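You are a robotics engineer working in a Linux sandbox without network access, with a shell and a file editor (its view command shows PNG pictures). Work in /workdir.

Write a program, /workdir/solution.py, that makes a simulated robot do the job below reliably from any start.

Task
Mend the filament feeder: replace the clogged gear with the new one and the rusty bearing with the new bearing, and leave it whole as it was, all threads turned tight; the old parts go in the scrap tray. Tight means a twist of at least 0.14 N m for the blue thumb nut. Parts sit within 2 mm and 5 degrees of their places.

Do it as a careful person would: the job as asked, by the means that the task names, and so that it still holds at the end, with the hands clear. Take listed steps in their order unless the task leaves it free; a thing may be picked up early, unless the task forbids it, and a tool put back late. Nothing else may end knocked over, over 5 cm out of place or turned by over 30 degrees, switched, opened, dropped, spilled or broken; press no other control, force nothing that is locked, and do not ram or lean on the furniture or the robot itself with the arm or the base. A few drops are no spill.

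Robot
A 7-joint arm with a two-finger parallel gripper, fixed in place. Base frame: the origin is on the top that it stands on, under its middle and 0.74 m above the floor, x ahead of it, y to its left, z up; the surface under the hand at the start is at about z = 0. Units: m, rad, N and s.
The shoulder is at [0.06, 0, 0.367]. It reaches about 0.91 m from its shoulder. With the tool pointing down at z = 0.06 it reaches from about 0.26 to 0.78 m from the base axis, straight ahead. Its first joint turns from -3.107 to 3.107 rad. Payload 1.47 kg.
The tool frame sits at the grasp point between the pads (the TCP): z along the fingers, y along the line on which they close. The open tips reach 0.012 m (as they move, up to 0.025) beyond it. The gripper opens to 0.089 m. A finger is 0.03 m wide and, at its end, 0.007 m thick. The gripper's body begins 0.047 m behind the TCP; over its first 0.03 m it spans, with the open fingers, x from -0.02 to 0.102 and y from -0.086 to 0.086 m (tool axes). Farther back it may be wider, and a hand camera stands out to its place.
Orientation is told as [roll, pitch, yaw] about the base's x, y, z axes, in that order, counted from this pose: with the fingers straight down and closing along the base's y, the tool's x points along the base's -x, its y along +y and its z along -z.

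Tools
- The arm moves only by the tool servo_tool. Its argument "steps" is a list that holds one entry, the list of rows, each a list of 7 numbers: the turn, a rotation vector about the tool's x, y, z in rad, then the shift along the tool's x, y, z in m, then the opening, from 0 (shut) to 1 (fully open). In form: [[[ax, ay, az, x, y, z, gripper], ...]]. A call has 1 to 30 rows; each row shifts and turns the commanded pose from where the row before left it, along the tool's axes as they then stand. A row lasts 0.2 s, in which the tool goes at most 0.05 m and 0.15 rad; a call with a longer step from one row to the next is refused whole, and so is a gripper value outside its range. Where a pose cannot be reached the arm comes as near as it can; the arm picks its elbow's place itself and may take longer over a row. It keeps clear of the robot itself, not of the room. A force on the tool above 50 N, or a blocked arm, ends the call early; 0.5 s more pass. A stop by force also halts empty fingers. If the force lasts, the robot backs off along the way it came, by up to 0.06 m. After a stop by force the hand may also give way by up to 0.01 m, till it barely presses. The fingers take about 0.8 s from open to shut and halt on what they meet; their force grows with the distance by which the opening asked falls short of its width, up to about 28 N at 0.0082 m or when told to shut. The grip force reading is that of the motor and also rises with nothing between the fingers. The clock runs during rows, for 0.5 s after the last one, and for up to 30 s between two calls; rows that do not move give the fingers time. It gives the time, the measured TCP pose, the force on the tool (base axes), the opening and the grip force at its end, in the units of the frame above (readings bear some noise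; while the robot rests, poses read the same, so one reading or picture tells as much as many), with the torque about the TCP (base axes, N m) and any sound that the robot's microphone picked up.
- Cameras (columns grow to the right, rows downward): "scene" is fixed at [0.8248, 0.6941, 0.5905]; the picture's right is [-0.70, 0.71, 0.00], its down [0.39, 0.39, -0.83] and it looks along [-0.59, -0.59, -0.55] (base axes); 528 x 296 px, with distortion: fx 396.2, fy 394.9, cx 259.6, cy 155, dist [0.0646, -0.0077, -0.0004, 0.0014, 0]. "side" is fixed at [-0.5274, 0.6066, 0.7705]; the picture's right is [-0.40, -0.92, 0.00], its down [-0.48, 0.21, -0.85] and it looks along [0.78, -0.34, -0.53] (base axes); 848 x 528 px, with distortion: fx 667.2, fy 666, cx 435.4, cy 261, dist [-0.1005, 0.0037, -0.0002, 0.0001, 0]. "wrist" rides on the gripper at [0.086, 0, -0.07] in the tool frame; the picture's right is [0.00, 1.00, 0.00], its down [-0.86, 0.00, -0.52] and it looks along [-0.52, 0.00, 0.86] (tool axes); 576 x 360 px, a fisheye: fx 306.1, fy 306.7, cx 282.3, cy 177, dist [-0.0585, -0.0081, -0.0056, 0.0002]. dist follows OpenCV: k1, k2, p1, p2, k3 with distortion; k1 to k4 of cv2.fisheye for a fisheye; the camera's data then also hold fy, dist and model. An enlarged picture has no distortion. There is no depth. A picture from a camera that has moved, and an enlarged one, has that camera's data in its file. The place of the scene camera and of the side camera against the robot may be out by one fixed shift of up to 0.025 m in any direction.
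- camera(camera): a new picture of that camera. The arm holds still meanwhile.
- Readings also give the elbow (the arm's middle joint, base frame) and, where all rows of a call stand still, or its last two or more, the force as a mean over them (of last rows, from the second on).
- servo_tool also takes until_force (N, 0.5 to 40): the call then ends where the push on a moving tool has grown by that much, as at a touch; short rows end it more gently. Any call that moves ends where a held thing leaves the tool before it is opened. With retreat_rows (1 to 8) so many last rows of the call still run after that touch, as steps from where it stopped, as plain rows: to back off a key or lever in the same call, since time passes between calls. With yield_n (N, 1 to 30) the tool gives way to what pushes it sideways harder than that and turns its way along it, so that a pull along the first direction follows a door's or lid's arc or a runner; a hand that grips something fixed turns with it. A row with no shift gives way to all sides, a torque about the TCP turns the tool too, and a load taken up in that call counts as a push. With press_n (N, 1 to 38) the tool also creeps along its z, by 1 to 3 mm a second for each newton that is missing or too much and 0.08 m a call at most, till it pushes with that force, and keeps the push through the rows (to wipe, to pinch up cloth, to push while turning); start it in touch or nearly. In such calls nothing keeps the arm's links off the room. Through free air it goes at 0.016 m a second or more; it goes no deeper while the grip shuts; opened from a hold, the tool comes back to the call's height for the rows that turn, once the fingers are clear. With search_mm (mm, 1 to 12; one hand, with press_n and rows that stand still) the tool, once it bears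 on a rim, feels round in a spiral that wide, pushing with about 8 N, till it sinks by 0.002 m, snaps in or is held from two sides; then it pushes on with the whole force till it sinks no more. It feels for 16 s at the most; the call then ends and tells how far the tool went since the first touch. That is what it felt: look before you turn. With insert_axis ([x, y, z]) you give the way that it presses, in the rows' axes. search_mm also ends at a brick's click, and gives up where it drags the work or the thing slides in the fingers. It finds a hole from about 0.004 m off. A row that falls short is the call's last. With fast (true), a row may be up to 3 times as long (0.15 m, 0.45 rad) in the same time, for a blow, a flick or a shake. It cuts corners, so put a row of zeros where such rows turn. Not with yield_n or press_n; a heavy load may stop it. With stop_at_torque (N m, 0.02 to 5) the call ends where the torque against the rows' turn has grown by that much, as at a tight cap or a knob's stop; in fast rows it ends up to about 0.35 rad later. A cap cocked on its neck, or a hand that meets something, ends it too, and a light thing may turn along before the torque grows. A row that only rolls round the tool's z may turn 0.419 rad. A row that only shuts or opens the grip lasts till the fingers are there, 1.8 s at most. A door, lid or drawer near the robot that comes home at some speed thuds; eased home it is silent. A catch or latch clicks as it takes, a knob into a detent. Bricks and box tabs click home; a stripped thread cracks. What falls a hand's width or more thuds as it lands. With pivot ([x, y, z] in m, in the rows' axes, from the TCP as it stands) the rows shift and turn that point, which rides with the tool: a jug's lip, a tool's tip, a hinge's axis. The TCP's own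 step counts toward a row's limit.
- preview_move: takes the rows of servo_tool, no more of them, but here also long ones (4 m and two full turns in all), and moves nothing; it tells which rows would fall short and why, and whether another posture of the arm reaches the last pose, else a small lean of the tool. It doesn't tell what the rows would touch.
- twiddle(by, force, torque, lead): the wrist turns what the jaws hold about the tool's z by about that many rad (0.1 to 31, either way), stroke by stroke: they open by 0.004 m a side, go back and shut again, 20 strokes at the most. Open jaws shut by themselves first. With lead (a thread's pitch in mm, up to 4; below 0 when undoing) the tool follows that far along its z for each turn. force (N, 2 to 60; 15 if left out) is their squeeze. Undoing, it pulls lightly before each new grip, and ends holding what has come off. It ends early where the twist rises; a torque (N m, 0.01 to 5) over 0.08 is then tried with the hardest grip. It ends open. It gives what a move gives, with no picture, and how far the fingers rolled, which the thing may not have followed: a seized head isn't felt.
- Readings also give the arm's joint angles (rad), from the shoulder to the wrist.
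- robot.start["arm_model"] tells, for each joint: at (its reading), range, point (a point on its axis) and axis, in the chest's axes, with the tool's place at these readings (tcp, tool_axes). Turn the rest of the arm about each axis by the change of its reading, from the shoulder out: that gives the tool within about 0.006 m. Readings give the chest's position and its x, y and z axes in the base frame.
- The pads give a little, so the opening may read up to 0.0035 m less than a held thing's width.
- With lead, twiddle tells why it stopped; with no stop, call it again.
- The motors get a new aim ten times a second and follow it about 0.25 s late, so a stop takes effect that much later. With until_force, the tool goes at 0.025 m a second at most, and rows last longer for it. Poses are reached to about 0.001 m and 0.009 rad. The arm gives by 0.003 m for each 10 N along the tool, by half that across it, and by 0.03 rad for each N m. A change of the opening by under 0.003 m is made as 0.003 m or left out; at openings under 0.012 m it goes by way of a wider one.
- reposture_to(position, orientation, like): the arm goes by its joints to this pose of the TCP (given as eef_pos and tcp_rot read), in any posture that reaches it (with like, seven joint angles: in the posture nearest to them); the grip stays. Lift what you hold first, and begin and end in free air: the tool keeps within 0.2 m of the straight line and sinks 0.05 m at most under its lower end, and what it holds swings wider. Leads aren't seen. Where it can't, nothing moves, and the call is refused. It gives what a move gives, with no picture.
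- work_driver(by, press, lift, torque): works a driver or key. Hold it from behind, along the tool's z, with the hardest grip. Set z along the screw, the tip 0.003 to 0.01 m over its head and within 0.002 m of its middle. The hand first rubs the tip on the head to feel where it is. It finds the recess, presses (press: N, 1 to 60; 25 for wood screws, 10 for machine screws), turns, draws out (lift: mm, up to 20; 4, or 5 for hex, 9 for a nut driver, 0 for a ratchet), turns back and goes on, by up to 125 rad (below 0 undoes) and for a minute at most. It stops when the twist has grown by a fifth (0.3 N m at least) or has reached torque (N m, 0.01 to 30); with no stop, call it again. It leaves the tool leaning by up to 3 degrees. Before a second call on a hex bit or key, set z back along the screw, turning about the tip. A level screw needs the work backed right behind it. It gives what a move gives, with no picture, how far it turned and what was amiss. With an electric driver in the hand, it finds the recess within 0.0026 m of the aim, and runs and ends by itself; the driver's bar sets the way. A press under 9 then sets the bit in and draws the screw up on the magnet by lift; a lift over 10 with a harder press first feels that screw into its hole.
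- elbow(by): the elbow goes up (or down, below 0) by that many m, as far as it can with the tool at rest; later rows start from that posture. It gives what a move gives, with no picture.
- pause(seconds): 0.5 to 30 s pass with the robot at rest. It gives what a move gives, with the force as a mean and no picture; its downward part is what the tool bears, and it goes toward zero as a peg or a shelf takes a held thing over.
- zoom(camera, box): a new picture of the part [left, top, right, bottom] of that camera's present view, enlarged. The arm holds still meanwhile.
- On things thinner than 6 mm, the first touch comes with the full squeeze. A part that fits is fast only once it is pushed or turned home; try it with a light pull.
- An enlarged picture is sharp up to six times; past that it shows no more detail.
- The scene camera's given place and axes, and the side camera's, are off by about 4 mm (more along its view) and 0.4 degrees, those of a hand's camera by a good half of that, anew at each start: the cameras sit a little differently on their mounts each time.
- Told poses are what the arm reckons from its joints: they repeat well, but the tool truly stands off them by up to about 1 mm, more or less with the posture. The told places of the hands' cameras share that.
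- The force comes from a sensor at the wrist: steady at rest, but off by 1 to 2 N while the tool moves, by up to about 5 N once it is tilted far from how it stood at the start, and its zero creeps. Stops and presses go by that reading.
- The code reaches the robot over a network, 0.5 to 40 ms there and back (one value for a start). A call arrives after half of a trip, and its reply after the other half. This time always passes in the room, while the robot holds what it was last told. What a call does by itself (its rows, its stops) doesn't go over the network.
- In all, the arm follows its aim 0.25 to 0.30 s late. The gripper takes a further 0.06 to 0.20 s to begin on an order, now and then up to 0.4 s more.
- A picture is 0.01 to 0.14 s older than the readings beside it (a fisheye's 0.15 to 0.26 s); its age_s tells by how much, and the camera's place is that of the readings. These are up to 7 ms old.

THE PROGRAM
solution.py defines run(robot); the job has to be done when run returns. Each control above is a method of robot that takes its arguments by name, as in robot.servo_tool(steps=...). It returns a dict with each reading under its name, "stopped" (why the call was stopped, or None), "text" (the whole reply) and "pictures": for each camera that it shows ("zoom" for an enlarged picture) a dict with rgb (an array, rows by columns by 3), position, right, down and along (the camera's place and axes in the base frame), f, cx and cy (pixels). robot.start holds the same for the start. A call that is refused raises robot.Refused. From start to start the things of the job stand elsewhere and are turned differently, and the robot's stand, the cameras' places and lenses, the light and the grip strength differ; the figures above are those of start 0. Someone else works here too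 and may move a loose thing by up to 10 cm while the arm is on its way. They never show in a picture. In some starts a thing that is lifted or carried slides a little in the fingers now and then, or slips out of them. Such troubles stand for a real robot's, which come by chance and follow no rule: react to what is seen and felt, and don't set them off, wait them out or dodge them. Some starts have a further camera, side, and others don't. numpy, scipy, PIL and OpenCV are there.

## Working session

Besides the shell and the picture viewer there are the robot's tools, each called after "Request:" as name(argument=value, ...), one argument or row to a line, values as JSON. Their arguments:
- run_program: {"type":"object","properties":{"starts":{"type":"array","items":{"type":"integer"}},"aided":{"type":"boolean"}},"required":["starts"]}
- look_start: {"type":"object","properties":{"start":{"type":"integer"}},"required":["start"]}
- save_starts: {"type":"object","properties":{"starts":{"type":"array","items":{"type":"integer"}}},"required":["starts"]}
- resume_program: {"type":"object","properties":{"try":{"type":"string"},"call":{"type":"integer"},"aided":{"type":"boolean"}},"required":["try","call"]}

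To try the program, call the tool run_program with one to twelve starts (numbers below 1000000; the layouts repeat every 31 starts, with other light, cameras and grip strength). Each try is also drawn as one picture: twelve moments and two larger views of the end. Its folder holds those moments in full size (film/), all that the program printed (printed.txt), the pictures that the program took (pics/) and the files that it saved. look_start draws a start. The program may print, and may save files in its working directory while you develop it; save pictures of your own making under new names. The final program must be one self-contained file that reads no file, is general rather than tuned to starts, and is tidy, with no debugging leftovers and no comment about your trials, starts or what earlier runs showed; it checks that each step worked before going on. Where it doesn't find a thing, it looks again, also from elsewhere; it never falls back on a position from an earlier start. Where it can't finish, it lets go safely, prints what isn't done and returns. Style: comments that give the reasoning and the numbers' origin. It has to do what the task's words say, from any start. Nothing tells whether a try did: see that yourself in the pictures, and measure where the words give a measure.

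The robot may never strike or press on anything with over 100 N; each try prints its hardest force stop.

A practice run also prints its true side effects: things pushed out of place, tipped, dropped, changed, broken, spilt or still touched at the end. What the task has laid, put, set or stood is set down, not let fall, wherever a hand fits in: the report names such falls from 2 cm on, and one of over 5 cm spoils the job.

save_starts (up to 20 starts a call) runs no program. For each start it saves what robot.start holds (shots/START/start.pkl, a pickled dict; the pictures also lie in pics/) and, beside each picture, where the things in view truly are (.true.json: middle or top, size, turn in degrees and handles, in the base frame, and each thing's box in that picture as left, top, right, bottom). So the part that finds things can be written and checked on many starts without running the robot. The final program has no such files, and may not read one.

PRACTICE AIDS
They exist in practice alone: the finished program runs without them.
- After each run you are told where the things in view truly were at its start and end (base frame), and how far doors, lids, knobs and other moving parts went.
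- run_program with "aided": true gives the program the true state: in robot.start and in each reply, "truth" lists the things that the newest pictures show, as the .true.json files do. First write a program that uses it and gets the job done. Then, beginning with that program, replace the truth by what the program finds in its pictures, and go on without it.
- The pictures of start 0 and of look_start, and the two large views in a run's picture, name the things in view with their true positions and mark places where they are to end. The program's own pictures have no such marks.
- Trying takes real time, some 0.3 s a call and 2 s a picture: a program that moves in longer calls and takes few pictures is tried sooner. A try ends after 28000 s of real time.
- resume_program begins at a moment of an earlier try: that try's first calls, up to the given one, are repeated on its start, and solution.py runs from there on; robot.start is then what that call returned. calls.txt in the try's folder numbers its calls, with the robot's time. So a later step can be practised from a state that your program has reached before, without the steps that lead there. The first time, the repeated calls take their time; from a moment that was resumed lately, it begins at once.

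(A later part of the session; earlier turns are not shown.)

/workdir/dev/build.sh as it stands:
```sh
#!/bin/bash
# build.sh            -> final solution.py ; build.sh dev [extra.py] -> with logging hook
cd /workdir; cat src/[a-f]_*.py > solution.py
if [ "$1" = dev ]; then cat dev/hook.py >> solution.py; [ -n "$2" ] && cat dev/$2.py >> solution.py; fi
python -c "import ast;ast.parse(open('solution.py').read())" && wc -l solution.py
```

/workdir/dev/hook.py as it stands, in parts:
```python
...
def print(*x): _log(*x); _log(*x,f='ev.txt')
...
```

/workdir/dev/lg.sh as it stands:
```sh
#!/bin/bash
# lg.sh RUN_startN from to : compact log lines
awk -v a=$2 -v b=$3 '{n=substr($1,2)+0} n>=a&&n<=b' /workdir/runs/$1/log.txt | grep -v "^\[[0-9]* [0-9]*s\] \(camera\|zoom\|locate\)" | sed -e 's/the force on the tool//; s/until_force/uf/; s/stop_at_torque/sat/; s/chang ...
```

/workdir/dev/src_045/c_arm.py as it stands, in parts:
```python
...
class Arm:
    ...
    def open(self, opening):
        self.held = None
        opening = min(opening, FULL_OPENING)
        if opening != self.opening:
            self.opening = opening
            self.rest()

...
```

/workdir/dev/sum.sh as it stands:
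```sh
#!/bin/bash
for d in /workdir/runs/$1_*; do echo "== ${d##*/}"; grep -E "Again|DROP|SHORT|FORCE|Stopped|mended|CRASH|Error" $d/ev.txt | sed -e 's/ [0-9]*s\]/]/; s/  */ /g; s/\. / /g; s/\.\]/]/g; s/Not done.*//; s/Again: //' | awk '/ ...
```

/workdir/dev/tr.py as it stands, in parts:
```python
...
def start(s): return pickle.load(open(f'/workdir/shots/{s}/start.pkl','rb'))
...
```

```bash
cd /workdir; dev/sum.sh 046; cat > /tmp/al.py <<'E'
import sys,difflib,re
s=sys.argv[1]
def load(r):
    L=[l.split() for l in open(f'/workdir/runs/{r}_start{s}/calls.txt') if l[0].isdigit()]
    t=[float(l[1]) for l in L]
    return [(l[3], round(b-a,1)) for l,a,b in zip(L,[0]+t,t)],t
A,ta=load('045');B,tb=load('046')
log={}
for l in open(f'/workdir/runs/046_start{s}/log.txt'):
    n=int(l[1:].split()[0]); 
    if n not in log: log[n]=' '.join(l.split()[2:4])
k=lambda X:[x[0][0]+(str(int(x[1]//1.5)) if x[0][0]=='s' else '') for x in X]
for op,a0,a1,b0,b1 in difflib.SequenceMatcher(None,k(A),k(B),autojunk=False).get_opcodes():
    if op!='equal' and abs((a1-a0)-(b1-b0))>2: print(op,a0+1,a1,ta[a0],b0+1,b1,log.get(b0),'|',log.get(b0+1),'\n   ',' '.join(f'{x[0][0]}{x[1]}' for x in A[a0:a1]))
E
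python /tmp/al.py 2767; echo; python /tmp/al.py 3208
```

```text
== 046_start2767
[659] The feeder is mended and the old parts are in the scrap tray.
== 046_start3208
[388] the cover is no longer where it was.
[684] The feeder is mended and the old parts are in the scrap tray.
delete 71 73 70.0 71 70 rest<shut_on<grip_on_post 1 | wiggle<take_off<take 30 
    s1.0 s1.0 s1.2
insert 82 81 91.3 79 82 move<lower<set_down 27 | rest<lower<set_down 1 
    
delete 93 106 106.8 94 93 rest<open<regrip_nut 1 | move<regrip_nut<unscrew 1 
    s1.0 s1.0 s1.2 s1.5 s0.8 s1.7 s1.2 s2.6 s1.6 s0.8 s2.5 s1.2 s2.6 s2.0
insert 121 120 153.9 108 112 roll<unscrew<take_off 10 | rest<open<regrip_nut 1 
    
insert 127 126 163.8 121 123 roll<regrip_nut<unscrew 10 | rest<shut_on<regrip_nut 1 
    
insert 225 224 330.5 222 225 move<lower<set_down 27 | rest<lower<set_down 1 
    
delete 262 265 389.9 263 262 rest<shut_on<grip_on_post 1 | wiggle<take_off<take 30 
    s1.0 s1.0 s1.0 s1.1
insert 273 272 420.2 270 273 move<lower<set_down 26 | rest<lower<set_down 1 
    
insert 322 321 497.7 320 325 rest<shut_on<pick_up 1 | move<rise<take 12 
    
delete 338 340 529.4 341 340 rest<open<go 1 | travel<go<measure 7 
    s0.8 r1.5 s0.7
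insert 353 352 550.9 353 356 move<lower<pick_up 18 | rest<lower<pick_up 1 
    
delete 367 404 596.0 370 369 rest<open<feel_gap 1 | move<feel_gap 4 
    s0.9 s1.0 s0.8 s1.0 s1.0 s1.0 s0.9 s3.5 s1.2 s1.2 s1.2 s4.0 s0.8 s0.9 s1.0 s1.2 s6.6 s6.6 s2.2 s1.1 s1.2 s4.0 s0.8 s1.0 s1.0 s0.9 s1.0 s2.1 s0.8 s0.7 s0.8 s0.8 s1.3 s6.6 s6.5 s6.6 s6.6 s0.8
delete 424 427 705.7 389 388 rest<lower<pick_up 1 | zoom zoom<still_there<pick_up 
    s1.0 s0.9 s1.0 s1.0
delete 430 434 713.6 391 390 move<lower<pick_up 18 | rest<lower<pick_up 1 
    s0.8 s1.8 s2.9 s4.0 s2.6
insert 442 441 738.1 397 401 rest<shut_on<pick_up 1 | move<rise<take 12 
    
delete 460 463 762.9 420 419 rest<lower<pick_up 1 | zoom zoom<still_there<pick_up 
    s1.0 s1.0 s0.9 s1.0
delete 467 561 771.8 423 422 rest<lower<pick_up 1 | lower<pick_up<take 2 
    s1.0 s1.0 s1.0 s1.0 s1.1 s3.0 s2.9 s2.6 s0.8 s1.0 s0.9 s1.0 s1.0 s2.6 s1.5 s1.4 s0.8 s2.6 s1.2 s3.1 s1.6 s0.8 s2.5 s1.2 s3.3 s1.2 s0.8 s2.6 s1.1 s3.0 s1.4 s0.8 s2.7 s1.2 s2.5 s1.5 s0.7 s2.6 s1.2 s2.6 s1.4 s0.8 s2.6 s1.1 s2.7 s2.0 s0.8 s2.5 s1.2 s2.7 s1.4 s0.8 s2.6 s1.1 s4.8 s1.8 s0.8 s2.7 s1.2 s4.4 s1.6 s0.8 s1.5 s1.2 s0.8 s0.8 s0.8 s0.7 s1.0 s1.2 s1.2 s1.0 s0.8 s0.9 s1.0 s1.0 s1.0 s2.4 s0.9 s1.6 s1.8 c0.1 z0.0 s0.8 r1.7 s0.8 s2.0 c0.0 z0.1 s2.7 s1.4 s4.8 s0.7 z0.1 s4.2
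insert 584 583 961.6 445 449 rest<shut_on<regrip_nut 1 | roll<screw_down<mount 10 
    
delete 599 601 987.2 465 464 rest<shut_on<regrip_nut 1 | roll<screw_down<mount 10 
    s3.1 s1.0 s0.8
insert 618 617 1021.8 479 577 roll<regrip_nut<tighten 5 | rest<shut_on<regrip_nut 1 
    

delete 77 79 88.2 77 76 rest<lower<set_down 1 | move<<genexpr><set_down 19 
    s1.0 s1.0 s1.0
insert 95 94 114.3 94 101 roll<regrip_nut<unscrew 10 | rest<shut_on<regrip_nut 1 
    
delete 130 139 173.5 137 136 move<feel<unscrew 5 | move<lift_off<take_off 2 
    s0.8 s2.6 s1.2 s2.6 s1.0 s0.8 s2.5 s1.2 s2.6 s1.4
delete 159 173 221.6 155 154 rest<open<regrip_nut 1 | move<regrip_nut<unscrew 1 
    s0.8 s1.6 s1.1 s2.6 s1.0 s0.8 s2.6 s1.2 s2.6 s1.0 s0.8 s2.6 s1.2 s2.6 s1.0
insert 210 209 306.9 191 205 move<regrip_nut<unscrew 1 | roll<regrip_nut<unscrew 10 
    
delete 216 219 319.1 212 211 move<lower<set_down 27 | rest<lower<set_down 1 
    s0.9 s0.9 s1.0 s1.0
insert 238 237 355.1 230 233 rest<lower<set_down 1 | lower<set_down<put_on_table 2 
    
insert 272 271 423.0 272 277 zoom zoom<shows_in_tray<scrap | travel<go<measure 20 
    
delete 275 279 426.1 281 280 zoom zoom<measure | travel<grip_on_post<take_off 20 
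    s3.0 c0.1 z0.1 s2.8 s1.6
replace 286 295 445.7 288 288 move<rise<take 3 | travel<scrap<step 20 
    s1.6 s3.4 s1.2 s4.0 c0.0 z0.1 s2.8 c0.0 z0.1 s3.8
insert 310 309 487.5 303 305 zoom zoom<shows_in_tray<scrap | move<unfold<travel 1 
    
delete 328 330 511.4 324 323 rest<shut_on<pick_up 1 | move<rise<take 12 
    s1.0 s1.0 s1.2
delete 334 337 522.2 327 326 move<lower<slide_on 10 | rest<lower<slide_on 1 
    s0.8 s1.0 s1.0 s1.0
insert 375 374 612.9 365 367 wiggle<wring_down<mount 30 | move<wring_down<mount 1 
    
insert 396 395 645.8 389 409 zoom zoom<still_there<pick_up | move<rise<withdraw 5 
    
insert 397 396 646.5 411 415 move<lower<pick_up 18 | rest<lower<pick_up 1 
    
replace 402 405 652.3 421 421 lower<slide_on<mount 2 | move<feel<slide_on 30 
    s1.8 s3.0 s4.0 s2.6
insert 427 426 697.0 443 445 move<lower<pick_up 21 | rest<lower<pick_up 1 
    
delete 431 433 701.0 450 449 lower<pick_up<take 2 | lower<pick_up<take 2 
    s1.0 z0.0 s4.2
delete 455 457 744.0 469 468 rest<open<regrip_nut 1 | move<regrip_nut<screw_down 1 
    s1.2 s2.6 s1.2
insert 531 530 853.0 543 546 move<lower<pick_up 18 | rest<lower<pick_up 1 
    
insert 537 536 865.0 553 555 rest<lower<slide_on 1 | move<feel<slide_on 17 
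    
insert 539 538 869.4 558 578 roll<regrip_nut<screw_down 10 | rest<shut_on<regrip_nut 1 
    
delete 553 575 892.1 591 590 rest<open<regrip_nut 1 | move<regrip_nut<screw_down 1 
    s1.2 s3.4 s1.8 s0.8 s2.6 s1.2 s2.6 s1.0 s0.7 s2.7 s1.2 s3.0 s1.2 s0.8 s2.6 s1.2 s2.6 s1.0 s0.8 s2.6 s1.2 s2.6 s0.9
delete 588 590 955.5 603 602 roll<regrip_nut<tighten 5 | rest<shut_on<regrip_nut 1 
    s1.2 s0.8 s0.8
insert 615 614 987.2 627 630 rest<lower<pick_up 1 | lower<pick_up<take 2 
    
insert 626 625 1006.9 642 649 move<lower<slide_on 10 | rest<lower<slide_on 1 
    
```

```bash
cd /workdir; ls runs | tail -3; wc -l solution.py; cat > /tmp/seq.py <<'E'
import sys
r,a,b=sys.argv[1],int(sys.argv[2]),int(sys.argv[3])
L=[l.split() for l in open(f'/workdir/runs/{r}/calls.txt') if l[0].isdigit()]
t=[float(l[1]) for l in L]
print(' '.join(f"{l[0]}:{l[3][0]}{y-x:.1f}" for l,x,y in zip(L,[0]+t,t) if a<=int(l[0])<=b))
E
python /tmp/seq.py 045_start2767 408 450; echo; python /tmp/seq.py 045_start3208 378 420; echo; W=170 dev/lg.sh 046_start2767 384 402; ls runs/045_start2767/pics | tail -40 | tr '\n' ' '
```

```text
045_start3644
046_start2767
046_start3208
1798 solution.py
408:s1.0 409:s0.8 410:s1.0 411:s3.6 412:s1.2 413:s1.6 414:s2.4 415:c0.0 416:z0.1 417:s2.8 418:c0.1 419:z0.0 420:s2.7 421:s1.4 422:s5.0 423:s0.8 424:s1.0 425:s0.9 426:s1.0 427:s1.0 428:z0.0 429:s4.2 430:s0.8 431:s1.8 432:s2.9 433:s4.0 434:s2.6 435:s0.8 436:s1.0 437:s0.9 438:s1.0 439:s1.0 440:s6.1 441:s1.2 442:s1.2 443:s1.4 444:s0.9 445:s0.8 446:s1.0 447:s2.5 448:s1.2 449:s1.6 450:s1.8

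378:s1.2 379:s1.0 380:s0.8 381:s1.0 382:s3.6 383:s1.2 384:s1.6 385:s3.2 386:c0.1 387:z0.1 388:s2.8 389:c0.0 390:z0.1 391:s2.4 392:s1.4 393:s5.0 394:s0.8 395:z0.0 396:s4.3 397:s0.7 398:s1.0 399:s1.0 400:s1.0 401:s1.0 402:s1.8 403:s3.0 404:s4.0 405:s2.6 406:s0.7 407:s1.0 408:s1.0 409:s6.5 410:s1.0 411:s1.2 412:s1.2 413:s1.0 414:s0.8 415:s2.4 416:s1.2 417:s1.6 418:s2.8 419:c0.0 420:z0.1

[384] measure cover [ .43  -.261  .005] tilt 0
[384] choose cover [ .45  .03 -0.   -0.   -.26] 36 50 .0s
[385] travel<pick_up 9  p=[.4293,-.2607,.1447] r=[.0,-.004,2.792] F=[.6,-.8,.9] o=.0888 Mz=.01 e=125,27  
[386] rest<open<pick_up 1  p=[.4293,-.2607,.1446] r=[.0,-.004,2.792] F=[.4,-.8,.7] o=.0497 Mz=.01 e=125,27  
[387] move<lower<pick_up 22 {'uf': 5} p=[.4298,-.2609,.0608] r=[.0,-.004,2.792] F=[.7,-.5,.7] o=.0497 Mz=.0 e=183,38  
[388] rest<lower<pick_up 1  p=[.4298,-.2608,.0609] r=[.0,-.004,2.792] F=[.4,-.7,.8] o=.0497 Mz=.0 e=183,38  
[390] move<lower<pick_up 18 {'uf': 5} p=[.4301,-.261,.026] r=[.0,-.004,2.792] F=[.4,-.6,.7] o=.0497 Mz=.01 e=206,38  
[391] rest<lower<pick_up 1  p=[.4301,-.2608,.0261] r=[.0,-.004,2.792] F=[.4,-.6,.5] o=.0497 Mz=.01 e=206,38  
[392] lower<pick_up 2  p=[.4301,-.2608,.0261] r=[.0,-.004,2.792] F=[.4,-.6,.8] o=.0497 Mz=.01 e=206,38  
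[393] lower<pick_up 2  p=[.429,-.2613,.0265] r=[.0,-.004,2.792] F=[.4,-.6,.7] o=.0497 Mz=.01 e=206,38  
[394] lower<pick_up 2  p=[.4299,-.2606,.0249] r=[.0,-.004,2.792] F=[.5,-.8,.9] o=.0497 Mz=.01 e=206,38  
[395] lower<pick_up 2  p=[.4299,-.2607,.026] r=[.0,-.004,2.792] F=[.3,-.9,.8] o=.0497 Mz=.0 e=206,38  
[396] rest<shut_on<pick_up 1  p=[.4298,-.2608,.0259] r=[.0,-.004,2.792] F=[.3,-.6,1.4] o=.036 Mz=.02 e=206,38  
[397] move<rise 12  p=[.4293,-.2613,.145] r=[.002,-.004,2.792] F=[.5,-.6,.1] o=.036 Mz=.0 e=125,27  
[398] travel<slide_on 17  p=[.27,-.1256,.1447] r=[.0,.0,-3.138] F=[.4,-.8,.5] o=.036 Mz=.0 e=-59,-31  
[399] move<lower<slide_on 10 {'uf': 5} p=[.2697,-.1253,.1169] r=[.0,.0,-3.138] F=[.2,-.8,.4] o=.036 Mz=.01 e=-13,-22  
[400] rest<lower<slide_on 1  p=[.2699,-.1254,.1171] r=[.0,.0,-3.138] F=[.4,-.7,.5] o=.036 Mz=.01 e=-13,-22  
[401] move<feel<slide_on 30 {'uf': 6} p=[.2701,-.1253,.0928] r=[.0,.0,-3.138] F=[.5,-.7,.7] o=.036 Mz=.01 e=31,-8   row 26:  touch
[402] rest<open<feel_gap 1  p=[.2701,-.1253,.0928] r=[-.002,.0,-3.138] F=[.3,-.9,.7] o=.0463 Mz=.01 e=31,-8  
466_wrist.json 466_wrist.png 467_zoom.json 467_zoom.png 476_zoom.json 476_zoom.png 500_wrist.json 500_wrist.png 501_zoom.json 501_zoom.png 503_wrist.json 503_wrist.png 504_zoom.json 504_zoom.png 514_zoom.json 514_zoom.png 601_wrist.json 601_wrist.png 602_zoom.json 602_zoom.png 607_wrist.json 607_wrist.png 608_zoom.json 608_zoom.png 613_zoom.json 613_zoom.png 696_wrist.json 696_wrist.png 697_zoom.json 697_zoom.png 699_wrist.json 699_wrist.png 700_zoom.json 700_zoom.png 709_zoom.json 709_zoom.png 752_zoom.json 752_zoom.png 754_zoom.json 754_zoom.png 
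```

```bash
cd /workdir; python /tmp/seq.py 045_start2767 335 412; echo; python /tmp/seq.py 046_start2767 338 384; echo; W=60 dev/lg.sh 046_start2767 345 384 | awk '{printf "%s %s %s; ", $1,$2,$3}'; echo; ls runs/045_start2767/pics | grep png | awk -F_ '$1>340 && $1<470' | tr '\n' ' '; ls runs/045_start2767/film
```

```text
335:s2.6 336:s1.2 337:s1.6 338:s0.8 339:r1.5 340:s0.7 341:s2.0 342:c0.1 343:z0.1 344:s2.7 345:c0.1 346:z0.1 347:s2.0 348:s1.6 349:s4.7 350:s0.8 351:z0.1 352:s4.2 353:s0.8 354:s1.1 355:s3.0 356:s3.0 357:s4.0 358:s0.8 359:s2.4 360:s6.6 361:s6.6 362:s6.6 363:s6.6 364:s0.8 365:s1.1 366:s1.6 367:s0.9 368:s1.0 369:s0.8 370:s1.0 371:s1.0 372:s1.0 373:s0.9 374:s3.5 375:s1.2 376:s1.2 377:s1.2 378:s4.0 379:s0.8 380:s0.9 381:s1.0 382:s1.2 383:s6.6 384:s6.6 385:s2.2 386:s1.1 387:s1.2 388:s4.0 389:s0.8 390:s1.0 391:s1.0 392:s0.9 393:s1.0 394:s2.1 395:s0.8 396:s0.7 397:s0.8 398:s0.8 399:s1.3 400:s6.6 401:s6.5 402:s6.6 403:s6.6 404:s0.8 405:s1.2 406:s1.3 407:s1.0 408:s1.0 409:s0.8 410:s1.0 411:s3.6 412:s1.2

338:s2.6 339:s1.1 340:s1.6 341:s2.0 342:c0.1 343:z0.1 344:s2.7 345:c0.1 346:z0.1 347:s1.9 348:s1.4 349:s4.8 350:s0.8 351:z0.0 352:s4.2 353:s0.8 354:s1.0 355:s1.0 356:s0.9 357:s1.0 358:s1.2 359:s3.0 360:s3.0 361:s4.0 362:s0.7 363:s2.4 364:s6.5 365:s6.6 366:s6.6 367:s6.6 368:s0.8 369:s1.6 370:s1.4 371:s1.1 372:s1.0 373:s0.8 374:s1.0 375:s1.0 376:s3.5 377:s1.1 378:s1.6 379:s2.4 380:c0.0 381:z0.1 382:s2.9 383:c0.0 384:z0.1

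[346] measure new; [346] choose new; [347] travel<pick_up 4; [348] rest<open<pick_up 1; [349] move<lower<pick_up 21; [350] rest<lower<pick_up 1; [352] move<lower<pick_up 18; [353] rest<lower<pick_up 1; [354] lower<pick_up 2; [355] lower<pick_up 2; [356] lower<pick_up 2; [357] lower<pick_up 2; [358] rest<shut_on<pick_up 1; [359] move<rise 12; [360] travel<slide_on 12; [361] move<lower<slide_on 17; [362] rest<lower<slide_on 1; [363] move<feel<slide_on 15; [364] wiggle<wring_down 30; [365] wiggle<wring_down 30; [366] wiggle<wring_down 30; [367] wiggle<wring_down 30; [368] move<wring_down 1; [369] rest<open<feel_gap 1; [370] move<feel_gap 4; [371] rest<open<feel_gap 1; [372] move<lower<feel_gap 2; [373] rest<lower<feel_gap 1; [374] lower<feel_gap 2; [375] lower<feel_gap 2; [376] move<feel<feel_gap 17; [376] gap new; [377] move<rise 3; [378] rest<open<go 1; [379] travel<go<measure 9; [382] travel<go<measure 11; [384] measure cover; [384] choose cover; 
346_zoom.png 348_wrist.png 349_zoom.png 351_wrist.png 352_zoom.png 359_zoom.png 385_wrist.png 386_zoom.png 388_wrist.png 389_zoom.png 394_zoom.png 463_wrist.png 464_zoom.png 466_wrist.png 467_zoom.png 00_0s.png
01_32s.png
02_79s.png
03_131s.png
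04_187s.png
05_264s.png
06_376s.png
07_523s.png
08_687s.png
09_848s.png
10_992s.png
11_1118s.png
```

```bash
cd /workdir; cat > solution.py <<'E'
def run(robot):
    print(robot.start["text"][:900])
E
python /tmp/seq.py 045_start3208 255 332; echo; python /tmp/seq.py 046_start3208 255 326
```

```text
255:s0.8 256:s1.2 257:s6.6 258:s6.6 259:s2.1 260:s1.4 261:s3.9 262:z0.0 263:s5.9 264:s0.7 265:s3.8 266:s0.7 267:s1.0 268:s1.8 269:s1.4 270:s2.0 271:z0.1 272:s3.1 273:c0.1 274:z0.0 275:s3.0 276:c0.1 277:z0.1 278:s2.8 279:s1.6 280:s4.6 281:s1.4 282:s1.2 283:s1.2 284:s4.2 285:s0.8 286:s1.6 287:s3.4 288:s1.2 289:s4.0 290:c0.0 291:z0.1 292:s2.8 293:c0.0 294:z0.1 295:s3.8 296:z0.1 297:s5.8 298:s0.8 299:s1.0 300:s1.0 301:s1.0 302:s0.9 303:s3.7 304:s0.7 305:s1.2 306:s2.4 307:s1.6 308:s3.4 309:z0.0 310:s2.8 311:c0.0 312:z0.1 313:s2.8 314:c0.0 315:z0.1 316:s3.0 317:s1.4 318:s4.7 319:s0.8 320:s1.0 321:s1.0 322:s1.0 323:s1.0 324:z0.0 325:s4.2 326:s0.8 327:s1.0 328:s1.0 329:s1.0 330:s1.2 331:s3.0 332:s2.2

255:s1.0 256:s1.2 257:s6.6 258:s6.6 259:s2.2 260:s1.4 261:s3.9 262:z0.0 263:s5.8 264:s0.8 265:s3.6 266:s0.8 267:s1.2 268:s1.8 269:s1.4 270:s2.0 271:z0.0 272:s4.8 273:c0.1 274:z0.1 275:s0.8 276:r2.5 277:s0.7 278:s3.8 279:c0.1 280:z0.1 281:s4.6 282:s1.4 283:s4.2 284:s0.8 285:s1.2 286:s3.4 287:s1.2 288:s6.9 289:z0.0 290:s5.8 291:s0.8 292:s1.0 293:s1.0 294:s1.0 295:s1.0 296:s3.6 297:s0.8 298:s1.0 299:s1.9 300:s1.4 301:s2.8 302:z0.0 303:s1.0 304:r1.6 305:s0.8 306:s2.6 307:c0.1 308:z0.1 309:s2.8 310:c0.0 311:z0.1 312:s2.8 313:s1.4 314:s4.8 315:s0.8 316:s1.0 317:s1.0 318:s1.0 319:s1.0 320:z0.0 321:s4.2 322:s0.8 323:s1.2 324:s3.0 325:s2.2 326:s2.6
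```

Request:
resume_program(
  try="045_start2767",
  call=374,
)

```text
start 2767: the program ran to its end; ended at 605 s after 0 calls; force stops 1, the hardest at 50 N; side effects: none; picture: runs/047_start2767/film.png
truly, at the start (base frame, m): new gear middle [0.368, -0.183, 0.008], turned -159.0 degrees; new bearing middle [0.285, -0.258, 0.006], turned 89.0 degrees; feeder cover middle [0.27, -0.125, 0.072], turned 0.0 degrees; blue thumb nut middle [0.225, -0.125, 0.082], turned 0.0 degrees; blue thumb nut middle [0.315, -0.125, 0.082], turned 0.0 degrees; red hand knob middle [0.27, -0.125, 0.085], turned 0.0 degrees; rusty bearing middle [0.29, -0.125, 0.057], turned 0.0 degrees; feeder scrap top [0.5, -0.095, 0.004], turned 0.0 degrees; scrap tray middle [0.5, -0.095, 0.014], turned 0.0 degrees; leaflet middle [0.37, 0.16, 0.133], turned 0.0 degrees; pleated filter middle [0.74, -0.15, 0.025], turned 2.0 degrees; filter grille middle [0.76, -0.235, 0.025], turned 3.0 degrees
truly, at the end (base frame, m): new gear middle [0.27, -0.125, 0.057], turned -128.0 degrees; new bearing middle [0.29, -0.125, 0.057], turned 158.0 degrees; feeder cover middle [0.43, -0.261, 0.005], turned -20.0 degrees; blue thumb nut middle [0.319, -0.215, 0.007], turned 22.0 degrees; blue thumb nut middle [0.253, -0.214, 0.007], turned 0.0 degrees; red hand knob middle [0.365, -0.065, 0.007], turned -22.0 degrees; clogged gear middle [0.522, -0.095, 0.012], turned -10.0 degrees; rusty bearing middle [0.478, -0.095, 0.01], turned -13.0 degrees; feeder scrap top [0.5, -0.095, 0.004], turned 0.0 degrees; scrap tray middle [0.5, -0.095, 0.014], turned 0.0 degrees; spares block middle [0.07, -0.165, 0.006], turned 0.0 degrees; leaflet middle [0.37, 0.16, 0.133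], turned 0.0 degrees
time_s: 605.2
eef_pos: [0.2916, -0.1252, 0.0876]
tcp_rot: [0.0, 0.002, -3.141]
wrist_force: [0.9, -1.0, 1.2]
moment: [0.11, 0.13, 0.01]
opening: 0.0137
finger_force: 0.0
joint angles: [-0.29, 0.009, -0.201, 2.971, 0.016, 0.162, -0.508]
elbow: [0.1091, -0.025, 0.6601]
joints allow a turn about the tool's z of: [3.491, -2.443]
chest position: [-0.0, -0.0, 0.3668]
chest axes: [[1.0, 0.0, 0.0], [0.0, 1.0, 0.0], [0.0, 0.0, 1.0]]
stops so far: 1, the hardest at 50 N
stopped in row 15: the force on the tool passed its limit at 50 N (the readings are from after the stop); the commanded pose is now the measured one
```

Request:
resume_program(
  try="045_start3208",
  call=280,
)

```text
start 3208: the program ran to its end; ended at 435 s after 0 calls; force stops 0; side effects: none; picture: runs/048_start3208/film.png
truly, at the start (base frame, m): new gear middle [0.297, -0.43, 0.008], turned -148.0 degrees; new bearing middle [0.357, -0.4, 0.006], turned -71.0 degrees; feeder cover middle [0.225, -0.43, 0.072], turned 90.0 degrees; blue thumb nut middle [0.225, -0.475, 0.082], turned 90.0 degrees; blue thumb nut middle [0.225, -0.385, 0.082], turned 90.0 degrees; red hand knob middle [0.225, -0.43, 0.085], turned 90.0 degrees; feeder scrap top [0.195, -0.2, 0.004], turned 90.0 degrees; scrap tray middle [0.195, -0.2, 0.014], turned 90.0 degrees; pleated filter middle [0.25, 0.04, 0.025], turned 92.0 degrees; filter grille middle [0.335, 0.06, 0.025], turned 93.0 degrees
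truly, at the end (base frame, m): new gear middle [0.297, -0.43, 0.008], turned -148.0 degrees; new bearing middle [0.357, -0.4, 0.006], turned -71.0 degrees; feeder cover middle [0.34, -0.26, 0.005], turned 137.0 degrees; blue thumb nut middle [0.31, -0.365, 0.007], turned 124.0 degrees; blue thumb nut middle [0.19, -0.545, 0.007], turned 99.0 degrees; red hand knob middle [0.315, -0.49, 0.007], turned 106.0 degrees; clogged gear middle [0.225, -0.43, 0.057], turned 90.0 degrees; rusty bearing middle [0.194, -0.222, 0.01], turned 122.0 degrees; feeder scrap top [0.195, -0.2, 0.004], turned 90.0 degrees; spares block middle [0.265, -0.63, 0.006], turned 90.0 degrees; leaflet middle [0.0, -0.502, 0.133], turned 87.0 degrees; scrap tray middle [0.195, -0.2, 0.014], turned 90.0 degrees
time_s: 435.3
eef_pos: [0.2252, -0.4298, 0.0746]
tcp_rot: [0.003, -0.002, 1.567]
wrist_force: [0.5, 0.3, -0.6]
moment: [-0.06, 0.08, 0.01]
opening: 0.026
finger_force: 0.1
joint angles: [-1.258, 0.466, 0.049, 2.269, -0.063, 0.41, 0.417]
elbow: [0.1169, -0.1691, 0.6049]
joints allow a turn about the tool's z of: [3.491, -4.189]
chest position: [-0.0002, 0.0001, 0.3671]
chest axes: [[1.0, 0.0, 0.0], [0.0, 1.0, 0.0], [0.0, 0.0, 1.0]]
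stopped in row 18: the force on the tool changed by as much as was asked; the commanded pose now lies on the row's line, as far along as the tool got
```

```bash
cd /workdir; dev/build.sh; cmp solution.py dev/sol_045.py && echo "same as run 045"
```

```text
1734 solution.py
same as run 045
```

Request:
run_program(
  starts=[9319,9663,10005,10348,10690,11032,11375,11692,12048,12381,12734,13081],
)

```text
start 9319: the program ran to its end; ended at 1047 s after 675 calls; force stops 0; side effects: none; picture: runs/049_start9319/film.png
truly, at the start (base frame, m): new gear middle [0.064, -0.267, 0.008], turned 120.0 degrees; new bearing middle [0.247, -0.293, 0.006], turned 50.0 degrees; feeder cover middle [0.32, -0.175, 0.072], turned 0.0 degrees; blue thumb nut middle [0.275, -0.175, 0.082], turned 0.0 degrees; blue thumb nut middle [0.365, -0.175, 0.082], turned 0.0 degrees; red hand knob middle [0.32, -0.175, 0.085], turned 0.0 degrees; feeder scrap top [0.46, -0.144, 0.004], turned 123.0 degrees; spares block middle [0.12, -0.215, 0.006], turned 0.0 degrees
truly, at the end (base frame, m): 
Again: the new gear left the fingers.
The feeder is mended and the old parts are in the scrap tray.

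start 9663: the program ran to its end; ended at 1067 s after 691 calls; force stops 0; side effects: none; picture: runs/049_start9663/film.png
truly, at the start (base frame, m): new gear middle [0.376, -0.334, 0.008], turned 30.0 degrees; new bearing middle [0.514, -0.358, 0.006], turned 33.0 degrees; feeder cover middle [0.18, -0.286, 0.072], turned 135.0 degrees; blue thumb nut middle [0.212, -0.318, 0.082], turned 135.0 degrees; blue thumb nut middle [0.149, -0.255, 0.082], turned 135.0 degrees; red hand knob middle [0.18, -0.286, 0.085], turned 135.0 degrees; clogged gear middle [0.18, -0.286, 0.057], turned 135.0 degrees; rusty bearing middle [0.166, -0.272, 0.057], turned 135.0 degrees; feeder scrap top [0.051, -0.256, 0.004], turned -123.0 degrees; spares block middle [0.35, -0.399, 0.006], turned 135.0 degrees
truly, at the end (base frame, m): new gear middle [0.181, -0.287, 0.057], turned -35.0 degrees; new bearing middle [0.166, -0.272, 0.057], turned 24.0 degrees; feeder cover middle [0.181, -0.286, 0.072], turned 135.0 degrees; blue thumb nut middle [0.212, -0.318, 0.083], turned 160.0 degrees; blue thumb nut middle [0.149, -0.255, 0.082], turned 147.0 degrees; red hand knob middle [0.18, -0.286, 0.085], turned 122.0 degrees; clogged gear middle [0.068, -0.257, 0.012], turned 32.0 degrees; rusty bearing middle [0.039, -0.274, 0.01], turned 71.0 degrees; feeder scrap top [0.051, -0.256, 0.004], turned -123.0 degrees; spares block middle [0.35, -0.399, 0.006], turned 135.0 degrees; scrap tray middle [0.051, -0.256, 0.014], turned -123.0 degrees; leaflet middle [-0.076, -0.445, 0.133], turned 141.0 degrees
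Again: the cover left the fingers.
The feeder is mended and the old parts are in the scrap tray.

start 10005: the program ran to its end; ended at 1100 s after 728 calls; force stops 0; side effects: none; picture: runs/049_start10005/film.png
truly, at the start (base frame, m): new gear middle [0.676, 0.103, 0.008], turned -127.0 degrees; new bearing middle [0.189, 0.233, 0.006], turned -154.0 degrees; feeder cover middle [0.38, 0.175, 0.072], turned 180.0 degrees; blue thumb nut middle [0.425, 0.175, 0.082], turned 180.0 degrees; blue thumb nut middle [0.335, 0.175, 0.082], turned 180.0 degrees; red hand knob middle [0.38, 0.175, 0.085], turned 180.0 degrees; feeder scrap top [0.283, 0.26, 0.004], turned -97.0 degrees; scrap tray middle [0.283, 0.26, 0.014], turned -97.0 degrees
truly, at the end (base frame, m): new gear middle [0.38, 0.175, 0.057], turned -139.0 degrees; new bearing middle [0.36, 0.175, 0.057], turned 157.0 degrees; feeder cover middle [0.38, 0.175, 0.071], turned 180.0 degrees; blue thumb nut middle [0.425, 0.175, 0.083], turned 79.0 degrees; blue thumb nut middle [0.335, 0.175, 0.082], turned -171.0 degrees; red hand knob middle [0.38, 0.175, 0.085], turned 165.0 degrees; clogged gear middle [0.286, 0.282, 0.012], turned -128.0 degrees; rusty bearing middle [0.281, 0.237, 0.01], turned -133.0 degrees; feeder scrap top [0.283, 0.26, 0.004], turned -97.0 degrees; scrap tray middle [0.283, 0.26, 0.014], turned -97.0 degrees; spares block middle [0.58, 0.215, 0.006], turned 180.0 degrees; leaflet middle [0.417, -0.079, 0.133], turned -163.0 degrees
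The feeder is mended and the old parts are in the scrap tray.

start 10348: the program ran to its end; ended at 1068 s after 696 calls; force stops 0; side effects: none; picture: runs/049_start10348/film.png
truly, at the start (base frame, m): new gear middle [0.1, -0.344, 0.008], turned 97.0 degrees; new bearing middle [0.289, -0.333, 0.006], turned 124.0 degrees; feeder cover middle [0.18, -0.286, 0.072], turned 135.0 degrees; blue thumb nut middle [0.212, -0.318, 0.082], turned 135.0 degrees; blue thumb nut middle [0.149, -0.255, 0.082], turned 135.0 degrees; red hand knob middle [0.18, -0.286, 0.085], turned 135.0 degrees; feeder scrap top [0.074, -0.207, 0.004], turned 83.0 degrees; spares block middle [0.35, -0.399, 0.006], turned 135.0 degrees
truly, at the end (base frame, m): new gear middle [0.181, -0.287, 0.057], turned 102.0 degrees; new bearing middle [0.166, -0.272, 0.057], turned 156.0 degrees; feeder cover middle [0.181, -0.286, 0.071], turned 135.0 degrees; blue thumb nut middle [0.212, -0.318, 0.083], turned 108.0 degrees; blue thumb nut middle [0.149, -0.255, 0.082], turned 152.0 degrees; red hand knob middle [0.18, -0.286, 0.085], turned 135.0 degrees; clogged gear middle [0.099, -0.241, 0.012], turned -6.0 degrees; rusty bearing middle [0.069, -0.241, 0.01], turned 93.0 degrees; feeder scrap top [0.074, -0.207, 0.004], turned 83.0 degrees; spares block middle [0.35, -0.399, 0.006], turned 135.0 degrees; leaflet middle [-0.059, -0.457, 0.133], turned 139.0 degrees; scrap tray middle [0.074, -0.207, 0.014], turned 83.0 degrees
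The feeder is mended and the old parts are in the scrap tray.

start 10690: the program ran to its end; ended at 1016 s after 672 calls; force stops 0; side effects: none; picture: runs/049_start10690/film.png
truly, at the start (base frame, m): new gear middle [0.342, -0.362, 0.008], turned 167.0 degrees; new bearing middle [0.135, -0.366, 0.006], turned -55.0 degrees; feeder cover middle [0.225, -0.43, 0.072], turned 90.0 degrees; blue thumb nut middle [0.225, -0.475, 0.082], turned 90.0 degrees; blue thumb nut middle [0.225, -0.385, 0.082], turned 90.0 degrees; red hand knob middle [0.225, -0.43, 0.085], turned 90.0 degrees; rusty bearing middle [0.225, -0.41, 0.057], turned 90.0 degrees; feeder scrap top [0.195, -0.2, 0.004], turned 90.0 degrees; leaflet middle [-0.053, -0.476, 0.133], turned 80.0 degrees; spares block middle [0.265, -0.63, 0.006], turned 90.0 degrees; scrap tray middle [0.195, -0.2, 0.014], turned 90.0 degrees
truly, at the end (base frame, m): new gear middle [0.225, -0.43, 0.057], turned 127.0 degrees; new bearing middle [0.225, -0.41, 0.057], turned -53.0 degrees; feeder cover middle [0.224, -0.431, 0.072], turned 90.0 degrees; blue thumb nut middle [0.225, -0.475, 0.083], turned 122.0 degrees; blue thumb nut middle [0.225, -0.385, 0.082], turned 109.0 degrees; red hand knob middle [0.225, -0.43, 0.085], turned 83.0 degrees; clogged gear middle [0.216, -0.184, 0.012], turned 159.0 degrees; rusty bearing middle [0.194, -0.222, 0.01], turned 121.0 degrees; feeder scrap top [0.195, -0.2, 0.004], turned 90.0 degrees; leaflet middle [-0.053, -0.476, 0.133], turned 80.0 degrees; scrap tray middle [0.195, -0.2, 0.014], turned 90.0 degrees; spares block middle [0.265, -0.63, 0.006], turned 90.0 degrees
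The feeder is mended and the old parts are in the scrap tray.

start 11032: the program ran to its end; ended at 1023 s after 665 calls; force stops 0; side effects: none; picture: runs/049_start11032/film.png
truly, at the start (base frame, m): new gear middle [0.079, 0.518, 0.008], turned -163.0 degrees; new bearing middle [0.174, 0.565, 0.006], turned -135.0 degrees; feeder cover middle [0.216, 0.393, 0.072], turned -135.0 degrees; blue thumb nut middle [0.247, 0.424, 0.082], turned -135.0 degrees; blue thumb nut middle [0.184, 0.361, 0.082], turned -135.0 degrees; red hand knob middle [0.216, 0.393, 0.085], turned -135.0 degrees; feeder scrap top [0.132, 0.28, 0.004], turned -177.0 degrees; scrap tray middle [0.132, 0.28, 0.014], turned -177.0 degrees; spares block middle [0.329, 0.562, 0.006], turned -135.0 degrees; leaflet middle [0.369, 0.201, 0.133], turned -133.0 degrees
truly, at the end (base frame, m): new gear middle [0.216, 0.393, 0.057], turned -168.0 degrees; new bearing middle [0.201, 0.378, 0.057], turned -155.0 degrees; feeder cover middle [0.215, 0.392, 0.071], turned -135.0 degrees; blue thumb nut middle [0.184, 0.361, 0.082], turned -116.0 degrees; blue thumb nut middle [0.247, 0.424, 0.083], turned -110.0 degrees; red hand knob middle [0.216, 0.393, 0.085], turned -148.0 degrees; clogged gear middle [0.155, 0.282, 0.012], turned -139.0 degrees; rusty bearing middle [0.11, 0.28, 0.01], turned -100.0 degrees; feeder scrap top [0.132, 0.28, 0.004], turned -177.0 degrees; leaflet middle [0.369, 0.201, 0.133], turned -133.0 degrees; scrap tray middle [0.132, 0.28, 0.014], turned -177.0 degrees; spares block middle [0.329, 0.562, 0.006], turned -135.0 degrees
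The feeder is mended and the old parts are in the scrap tray.

start 11375: the program ran to its end; ended at 1105 s after 726 calls; force stops 0; side effects: none; picture: runs/049_start11375/film.png
truly, at the start (base frame, m): new gear middle [0.545, 0.225, 0.008], turned -21.0 degrees; new bearing middle [0.653, 0.191, 0.006], turned 168.0 degrees; feeder cover middle [0.43, 0.225, 0.072], turned -180.0 degrees; blue thumb nut middle [0.475, 0.225, 0.082], turned -180.0 degrees; blue thumb nut middle [0.385, 0.225, 0.082], turned -180.0 degrees; red hand knob middle [0.43, 0.225, 0.085], turned -180.0 degrees; feeder scrap top [0.2, 0.195, 0.004], turned -180.0 degrees; leaflet middle [0.522, 0.03, 0.133], turned 176.0 degrees; spares block middle [0.63, 0.265, 0.006], turned -180.0 degrees; scrap tray middle [0.2, 0.195, 0.014], turned -180.0 degrees
truly, at the end (base frame, m): new gear middle [0.43, 0.225, 0.057], turned -19.0 degrees; new bearing middle [0.411, 0.225, 0.057], turned 98.0 degrees; feeder cover middle [0.431, 0.226, 0.071], turned 180.0 degrees; blue thumb nut middle [0.385, 0.225, 0.082], turned -156.0 degrees; blue thumb nut middle [0.475, 0.225, 0.083], turned 154.0 degrees; red hand knob middle [0.43, 0.225, 0.085], turned 170.0 degrees; clogged gear middle [0.184, 0.209, 0.012], turned -166.0 degrees; rusty bearing middle [0.223, 0.201, 0.01], turned -129.0 degrees; feeder scrap top [0.2, 0.195, 0.004], turned 180.0 degrees; leaflet middle [0.522, 0.03, 0.133], turned 176.0 degrees; scrap tray middle [0.2, 0.195, 0.014], turned 180.0 degrees; spares block middle [0.63, 0.265, 0.006], turned -180.0 degrees
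Again: the cover left the fingers.
Again: the new gear is no longer where it was.
The feeder is mended and the old parts are in the scrap tray.

start 11692: the program ran to its end; ended at 1076 s after 696 calls; force stops 0; side effects: none; picture: runs/049_start11692/film.png
truly, at the start (base frame, m): new gear middle [0.671, 0.469, 0.008], turned -14.0 degrees; new bearing middle [0.538, 0.376, 0.006], turned -19.0 degrees; feeder cover middle [0.43, 0.275, 0.072], turned -180.0 degrees; blue thumb nut middle [0.475, 0.275, 0.082], turned -180.0 degrees; blue thumb nut middle [0.385, 0.275, 0.082], turned -180.0 degrees; red hand knob middle [0.43, 0.275, 0.085], turned -180.0 degrees; feeder scrap top [0.304, 0.332, 0.004], turned -91.0 degrees; leaflet middle [0.387, -0.045, 0.133], turned 175.0 degrees; spares block middle [0.63, 0.315, 0.006], turned -180.0 degrees; scrap tray middle [0.304, 0.332, 0.014], turned -91.0 degrees
truly, at the end (base frame, m): new gear middle [0.43, 0.275, 0.057], turned -134.0 degrees; new bearing middle [0.41, 0.275, 0.057], turned -27.0 degrees; feeder cover middle [0.431, 0.275, 0.071], turned 180.0 degrees; blue thumb nut middle [0.385, 0.275, 0.082], turned -156.0 degrees; blue thumb nut middle [0.475, 0.275, 0.083], turned -166.0 degrees; red hand knob middle [0.43, 0.275, 0.085], turned 173.0 degrees; clogged gear middle [0.305, 0.353, 0.012], turned -125.0 degrees; rusty bearing middle [0.303, 0.308, 0.01], turned -128.0 degrees; feeder scrap top [0.304, 0.332, 0.004], turned -91.0 degrees; scrap tray middle [0.304, 0.332, 0.014], turned -91.0 degrees; leaflet middle [0.387, -0.045, 0.133], turned 175.0 degrees; spares block middle [0.63, 0.315, 0.006], turned -180.0 degrees
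Again: the new gear needs a straighter grip.
The feeder is mended and the old parts are in the scrap tray.

start 12048: the program ran to its end; ended at 1065 s after 709 calls; force stops 0; side effects: none; picture: runs/049_start12048/film.png
truly, at the start (base frame, m): new gear middle [0.412, -0.464, 0.008], turned -73.0 degrees; new bearing middle [0.402, -0.699, 0.006], turned -167.0 degrees; feeder cover middle [0.225, -0.43, 0.072], turned 90.0 degrees; blue thumb nut middle [0.225, -0.475, 0.082], turned 90.0 degrees; blue thumb nut middle [0.225, -0.385, 0.082], turned 90.0 degrees; red hand knob middle [0.225, -0.43, 0.085], turned 90.0 degrees; feeder scrap top [0.195, -0.2, 0.004], turned 90.0 degrees; scrap tray middle [0.195, -0.2, 0.014], turned 90.0 degrees; leaflet middle [-0.041, -0.468, 0.133], turned 96.0 degrees; spares block middle [0.265, -0.63, 0.006], turned 90.0 degrees
truly, at the end (base frame, m): new gear middle [0.225, -0.43, 0.057], turned -73.0 degrees; new bearing middle [0.225, -0.41, 0.057], turned 165.0 degrees; feeder cover middle [0.225, -0.431, 0.071], turned 90.0 degrees; blue thumb nut middle [0.225, -0.475, 0.083], turned 115.0 degrees; blue thumb nut middle [0.225, -0.385, 0.082], turned 99.0 degrees; red hand knob middle [0.225, -0.43, 0.085], turned 71.0 degrees; clogged gear middle [0.209, -0.191, 0.012], turned 69.0 degrees; rusty bearing middle [0.195, -0.221, 0.01], turned 127.0 degrees; feeder scrap top [0.195, -0.2, 0.004], turned 90.0 degrees; leaflet middle [-0.041, -0.468, 0.133], turned 96.0 degrees; scrap tray middle [0.195, -0.2, 0.014], turned 90.0 degrees; spares block middle [0.265, -0.63, 0.006], turned 90.0 degrees
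Again: the new bearing needs a straighter grip.
The feeder is mended and the old parts are in the scrap tray.

start 12381: the program ran to its end; ended at 1068 s after 707 calls; force stops 0; side effects: none; picture: runs/049_start12381/film.png
truly, at the start (base frame, m): new gear middle [0.31, -0.057, 0.008], turned 124.0 degrees; new bearing middle [0.341, -0.16, 0.01], turned -92.0 degrees; feeder cover middle [0.392, -0.216, 0.072], turned 135.0 degrees; blue thumb nut middle [0.424, -0.247, 0.082], turned 135.0 degrees; blue thumb nut middle [0.361, -0.184, 0.082], turned 135.0 degrees; red hand knob middle [0.392, -0.216, 0.085], turned 135.0 degrees; feeder scrap top [0.209, -0.074, 0.004], turned 135.0 degrees; leaflet middle [0.227, -0.401, 0.133], turned 128.0 degrees; spares block middle [0.562, -0.329, 0.006], turned 135.0 degrees; scrap tray middle [0.209, -0.074, 0.014], turned 135.0 degrees
truly, at the end (base frame, m): new gear middle [0.393, -0.216, 0.057], turned 89.0 degrees; new bearing middle [0.378, -0.201, 0.057], turned -108.0 degrees; feeder cover middle [0.393, -0.216, 0.072], turned 135.0 degrees; blue thumb nut middle [0.424, -0.247, 0.083], turned 163.0 degrees; blue thumb nut middle [0.361, -0.184, 0.082], turned 138.0 degrees; red hand knob middle [0.392, -0.216, 0.085], turned 113.0 degrees; clogged gear middle [0.194, -0.061, 0.012], turned 139.0 degrees; rusty bearing middle [0.222, -0.09, 0.01], turned 151.0 degrees; feeder scrap top [0.209, -0.074, 0.004], turned 135.0 degrees; leaflet middle [0.227, -0.401, 0.133], turned 128.0 degrees; spares block middle [0.562, -0.329, 0.006], turned 135.0 degrees; scrap tray middle [0.209, -0.074, 0.014], turned 135.0 degrees
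The feeder is mended and the old parts are in the scrap tray.

start 12734: the program ran to its end; ended at 1070 s after 710 calls; force stops 0; side effects: none; picture: runs/049_start12734/film.png
truly, at the start (base frame, m): new gear middle [0.131, -0.433, 0.008], turned -107.0 degrees; new bearing middle [0.218, -0.362, 0.012], turned -174.0 degrees; feeder cover middle [0.225, -0.43, 0.072], turned 90.0 degrees; blue thumb nut middle [0.225, -0.475, 0.082], turned 90.0 degrees; blue thumb nut middle [0.225, -0.385, 0.082], turned 90.0 degrees; red hand knob middle [0.225, -0.43, 0.085], turned 90.0 degrees; feeder scrap top [0.195, -0.2, 0.004], turned 90.0 degrees; scrap tray middle [0.195, -0.2, 0.014], turned 90.0 degrees
truly, at the end (base frame, m): new gear middle [0.225, -0.43, 0.057], turned -117.0 degrees; feeder cover middle [0.225, -0.43, 0.072], turned 90.0 degrees; blue thumb nut middle [0.225, -0.475, 0.083], turned 126.0 degrees; blue thumb nut middle [0.225, -0.385, 0.082], turned 104.0 degrees; red hand knob middle [0.225, -0.43, 0.085], turned 70.0 degrees; clogged gear middle [0.211, -0.192, 0.012], turned 68.0 degrees; rusty bearing middle [0.195, -0.221, 0.01], turned 122.0 degrees; feeder scrap top [0.195, -0.2, 0.004], turned 90.0 degrees; scrap tray middle [0.195, -0.2, 0.014], turned 90.0 degrees; leaflet middle [-0.055, -0.505, 0.133], turned 89.0 degrees; spares block middle [0.265, -0.63, 0.006], turned 90.0 degrees
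The feeder is mended and the old parts are in the scrap tray.

start 13081: the program ran to its end; ended at 1037 s after 680 calls; force stops 0; side effects: none; picture: runs/049_start13081/film.png
truly, at the start (base frame, m): new gear middle [0.381, 0.245, 0.008], turned 170.0 degrees; new bearing middle [0.446, 0.136, 0.01], turned 16.0 degrees; feeder cover middle [0.43, 0.175, 0.072], turned 180.0 degrees; blue thumb nut middle [0.475, 0.175, 0.082], turned 180.0 degrees; blue thumb nut middle [0.385, 0.175, 0.082], turned 180.0 degrees; red hand knob middle [0.43, 0.175, 0.085], turned 180.0 degrees; clogged gear middle [0.43, 0.175, 0.057], turned 180.0 degrees; rusty bearing middle [0.41, 0.175, 0.057], turned 180.0 degrees; feeder scrap top [0.34, 0.088, 0.004], turned 123.0 degrees; leaflet middle [0.372, -0.144, 0.133], turned -174.0 degrees; scrap tray middle [0.34, 0.088, 0.014], turned 123.0 degrees
truly, at the end (base frame, m): new gear middle [0.43, 0.175, 0.057], turned 130.0 degrees; new bearing middle [0.41, 0.175, 0.057], turned -66.0 degrees; feeder cover middle [0.431, 0.175, 0.071], turned -180.0 degrees; blue thumb nut middle [0.475, 0.175, 0.083], turned 110.0 degrees; blue thumb nut middle [0.385, 0.175, 0.082], turned -170.0 degrees; red hand knob middle [0.43, 0.175, 0.085], turned 164.0 degrees; clogged gear middle [0.326, 0.106, 0.012], turned -159.0 degrees; rusty bearing middle [0.351, 0.068, 0.01], turned -167.0 degrees; feeder scrap top [0.34, 0.088, 0.004], turned 123.0 degrees; scrap tray middle [0.34, 0.088, 0.014], turned 123.0 degrees; spares block middle [0.63, 0.215, 0.006], turned 180.0 degrees; leaflet middle [0.372, -0.144, 0.133], turned -174.0 degrees
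The feeder is mended and the old parts are in the scrap tray.
```

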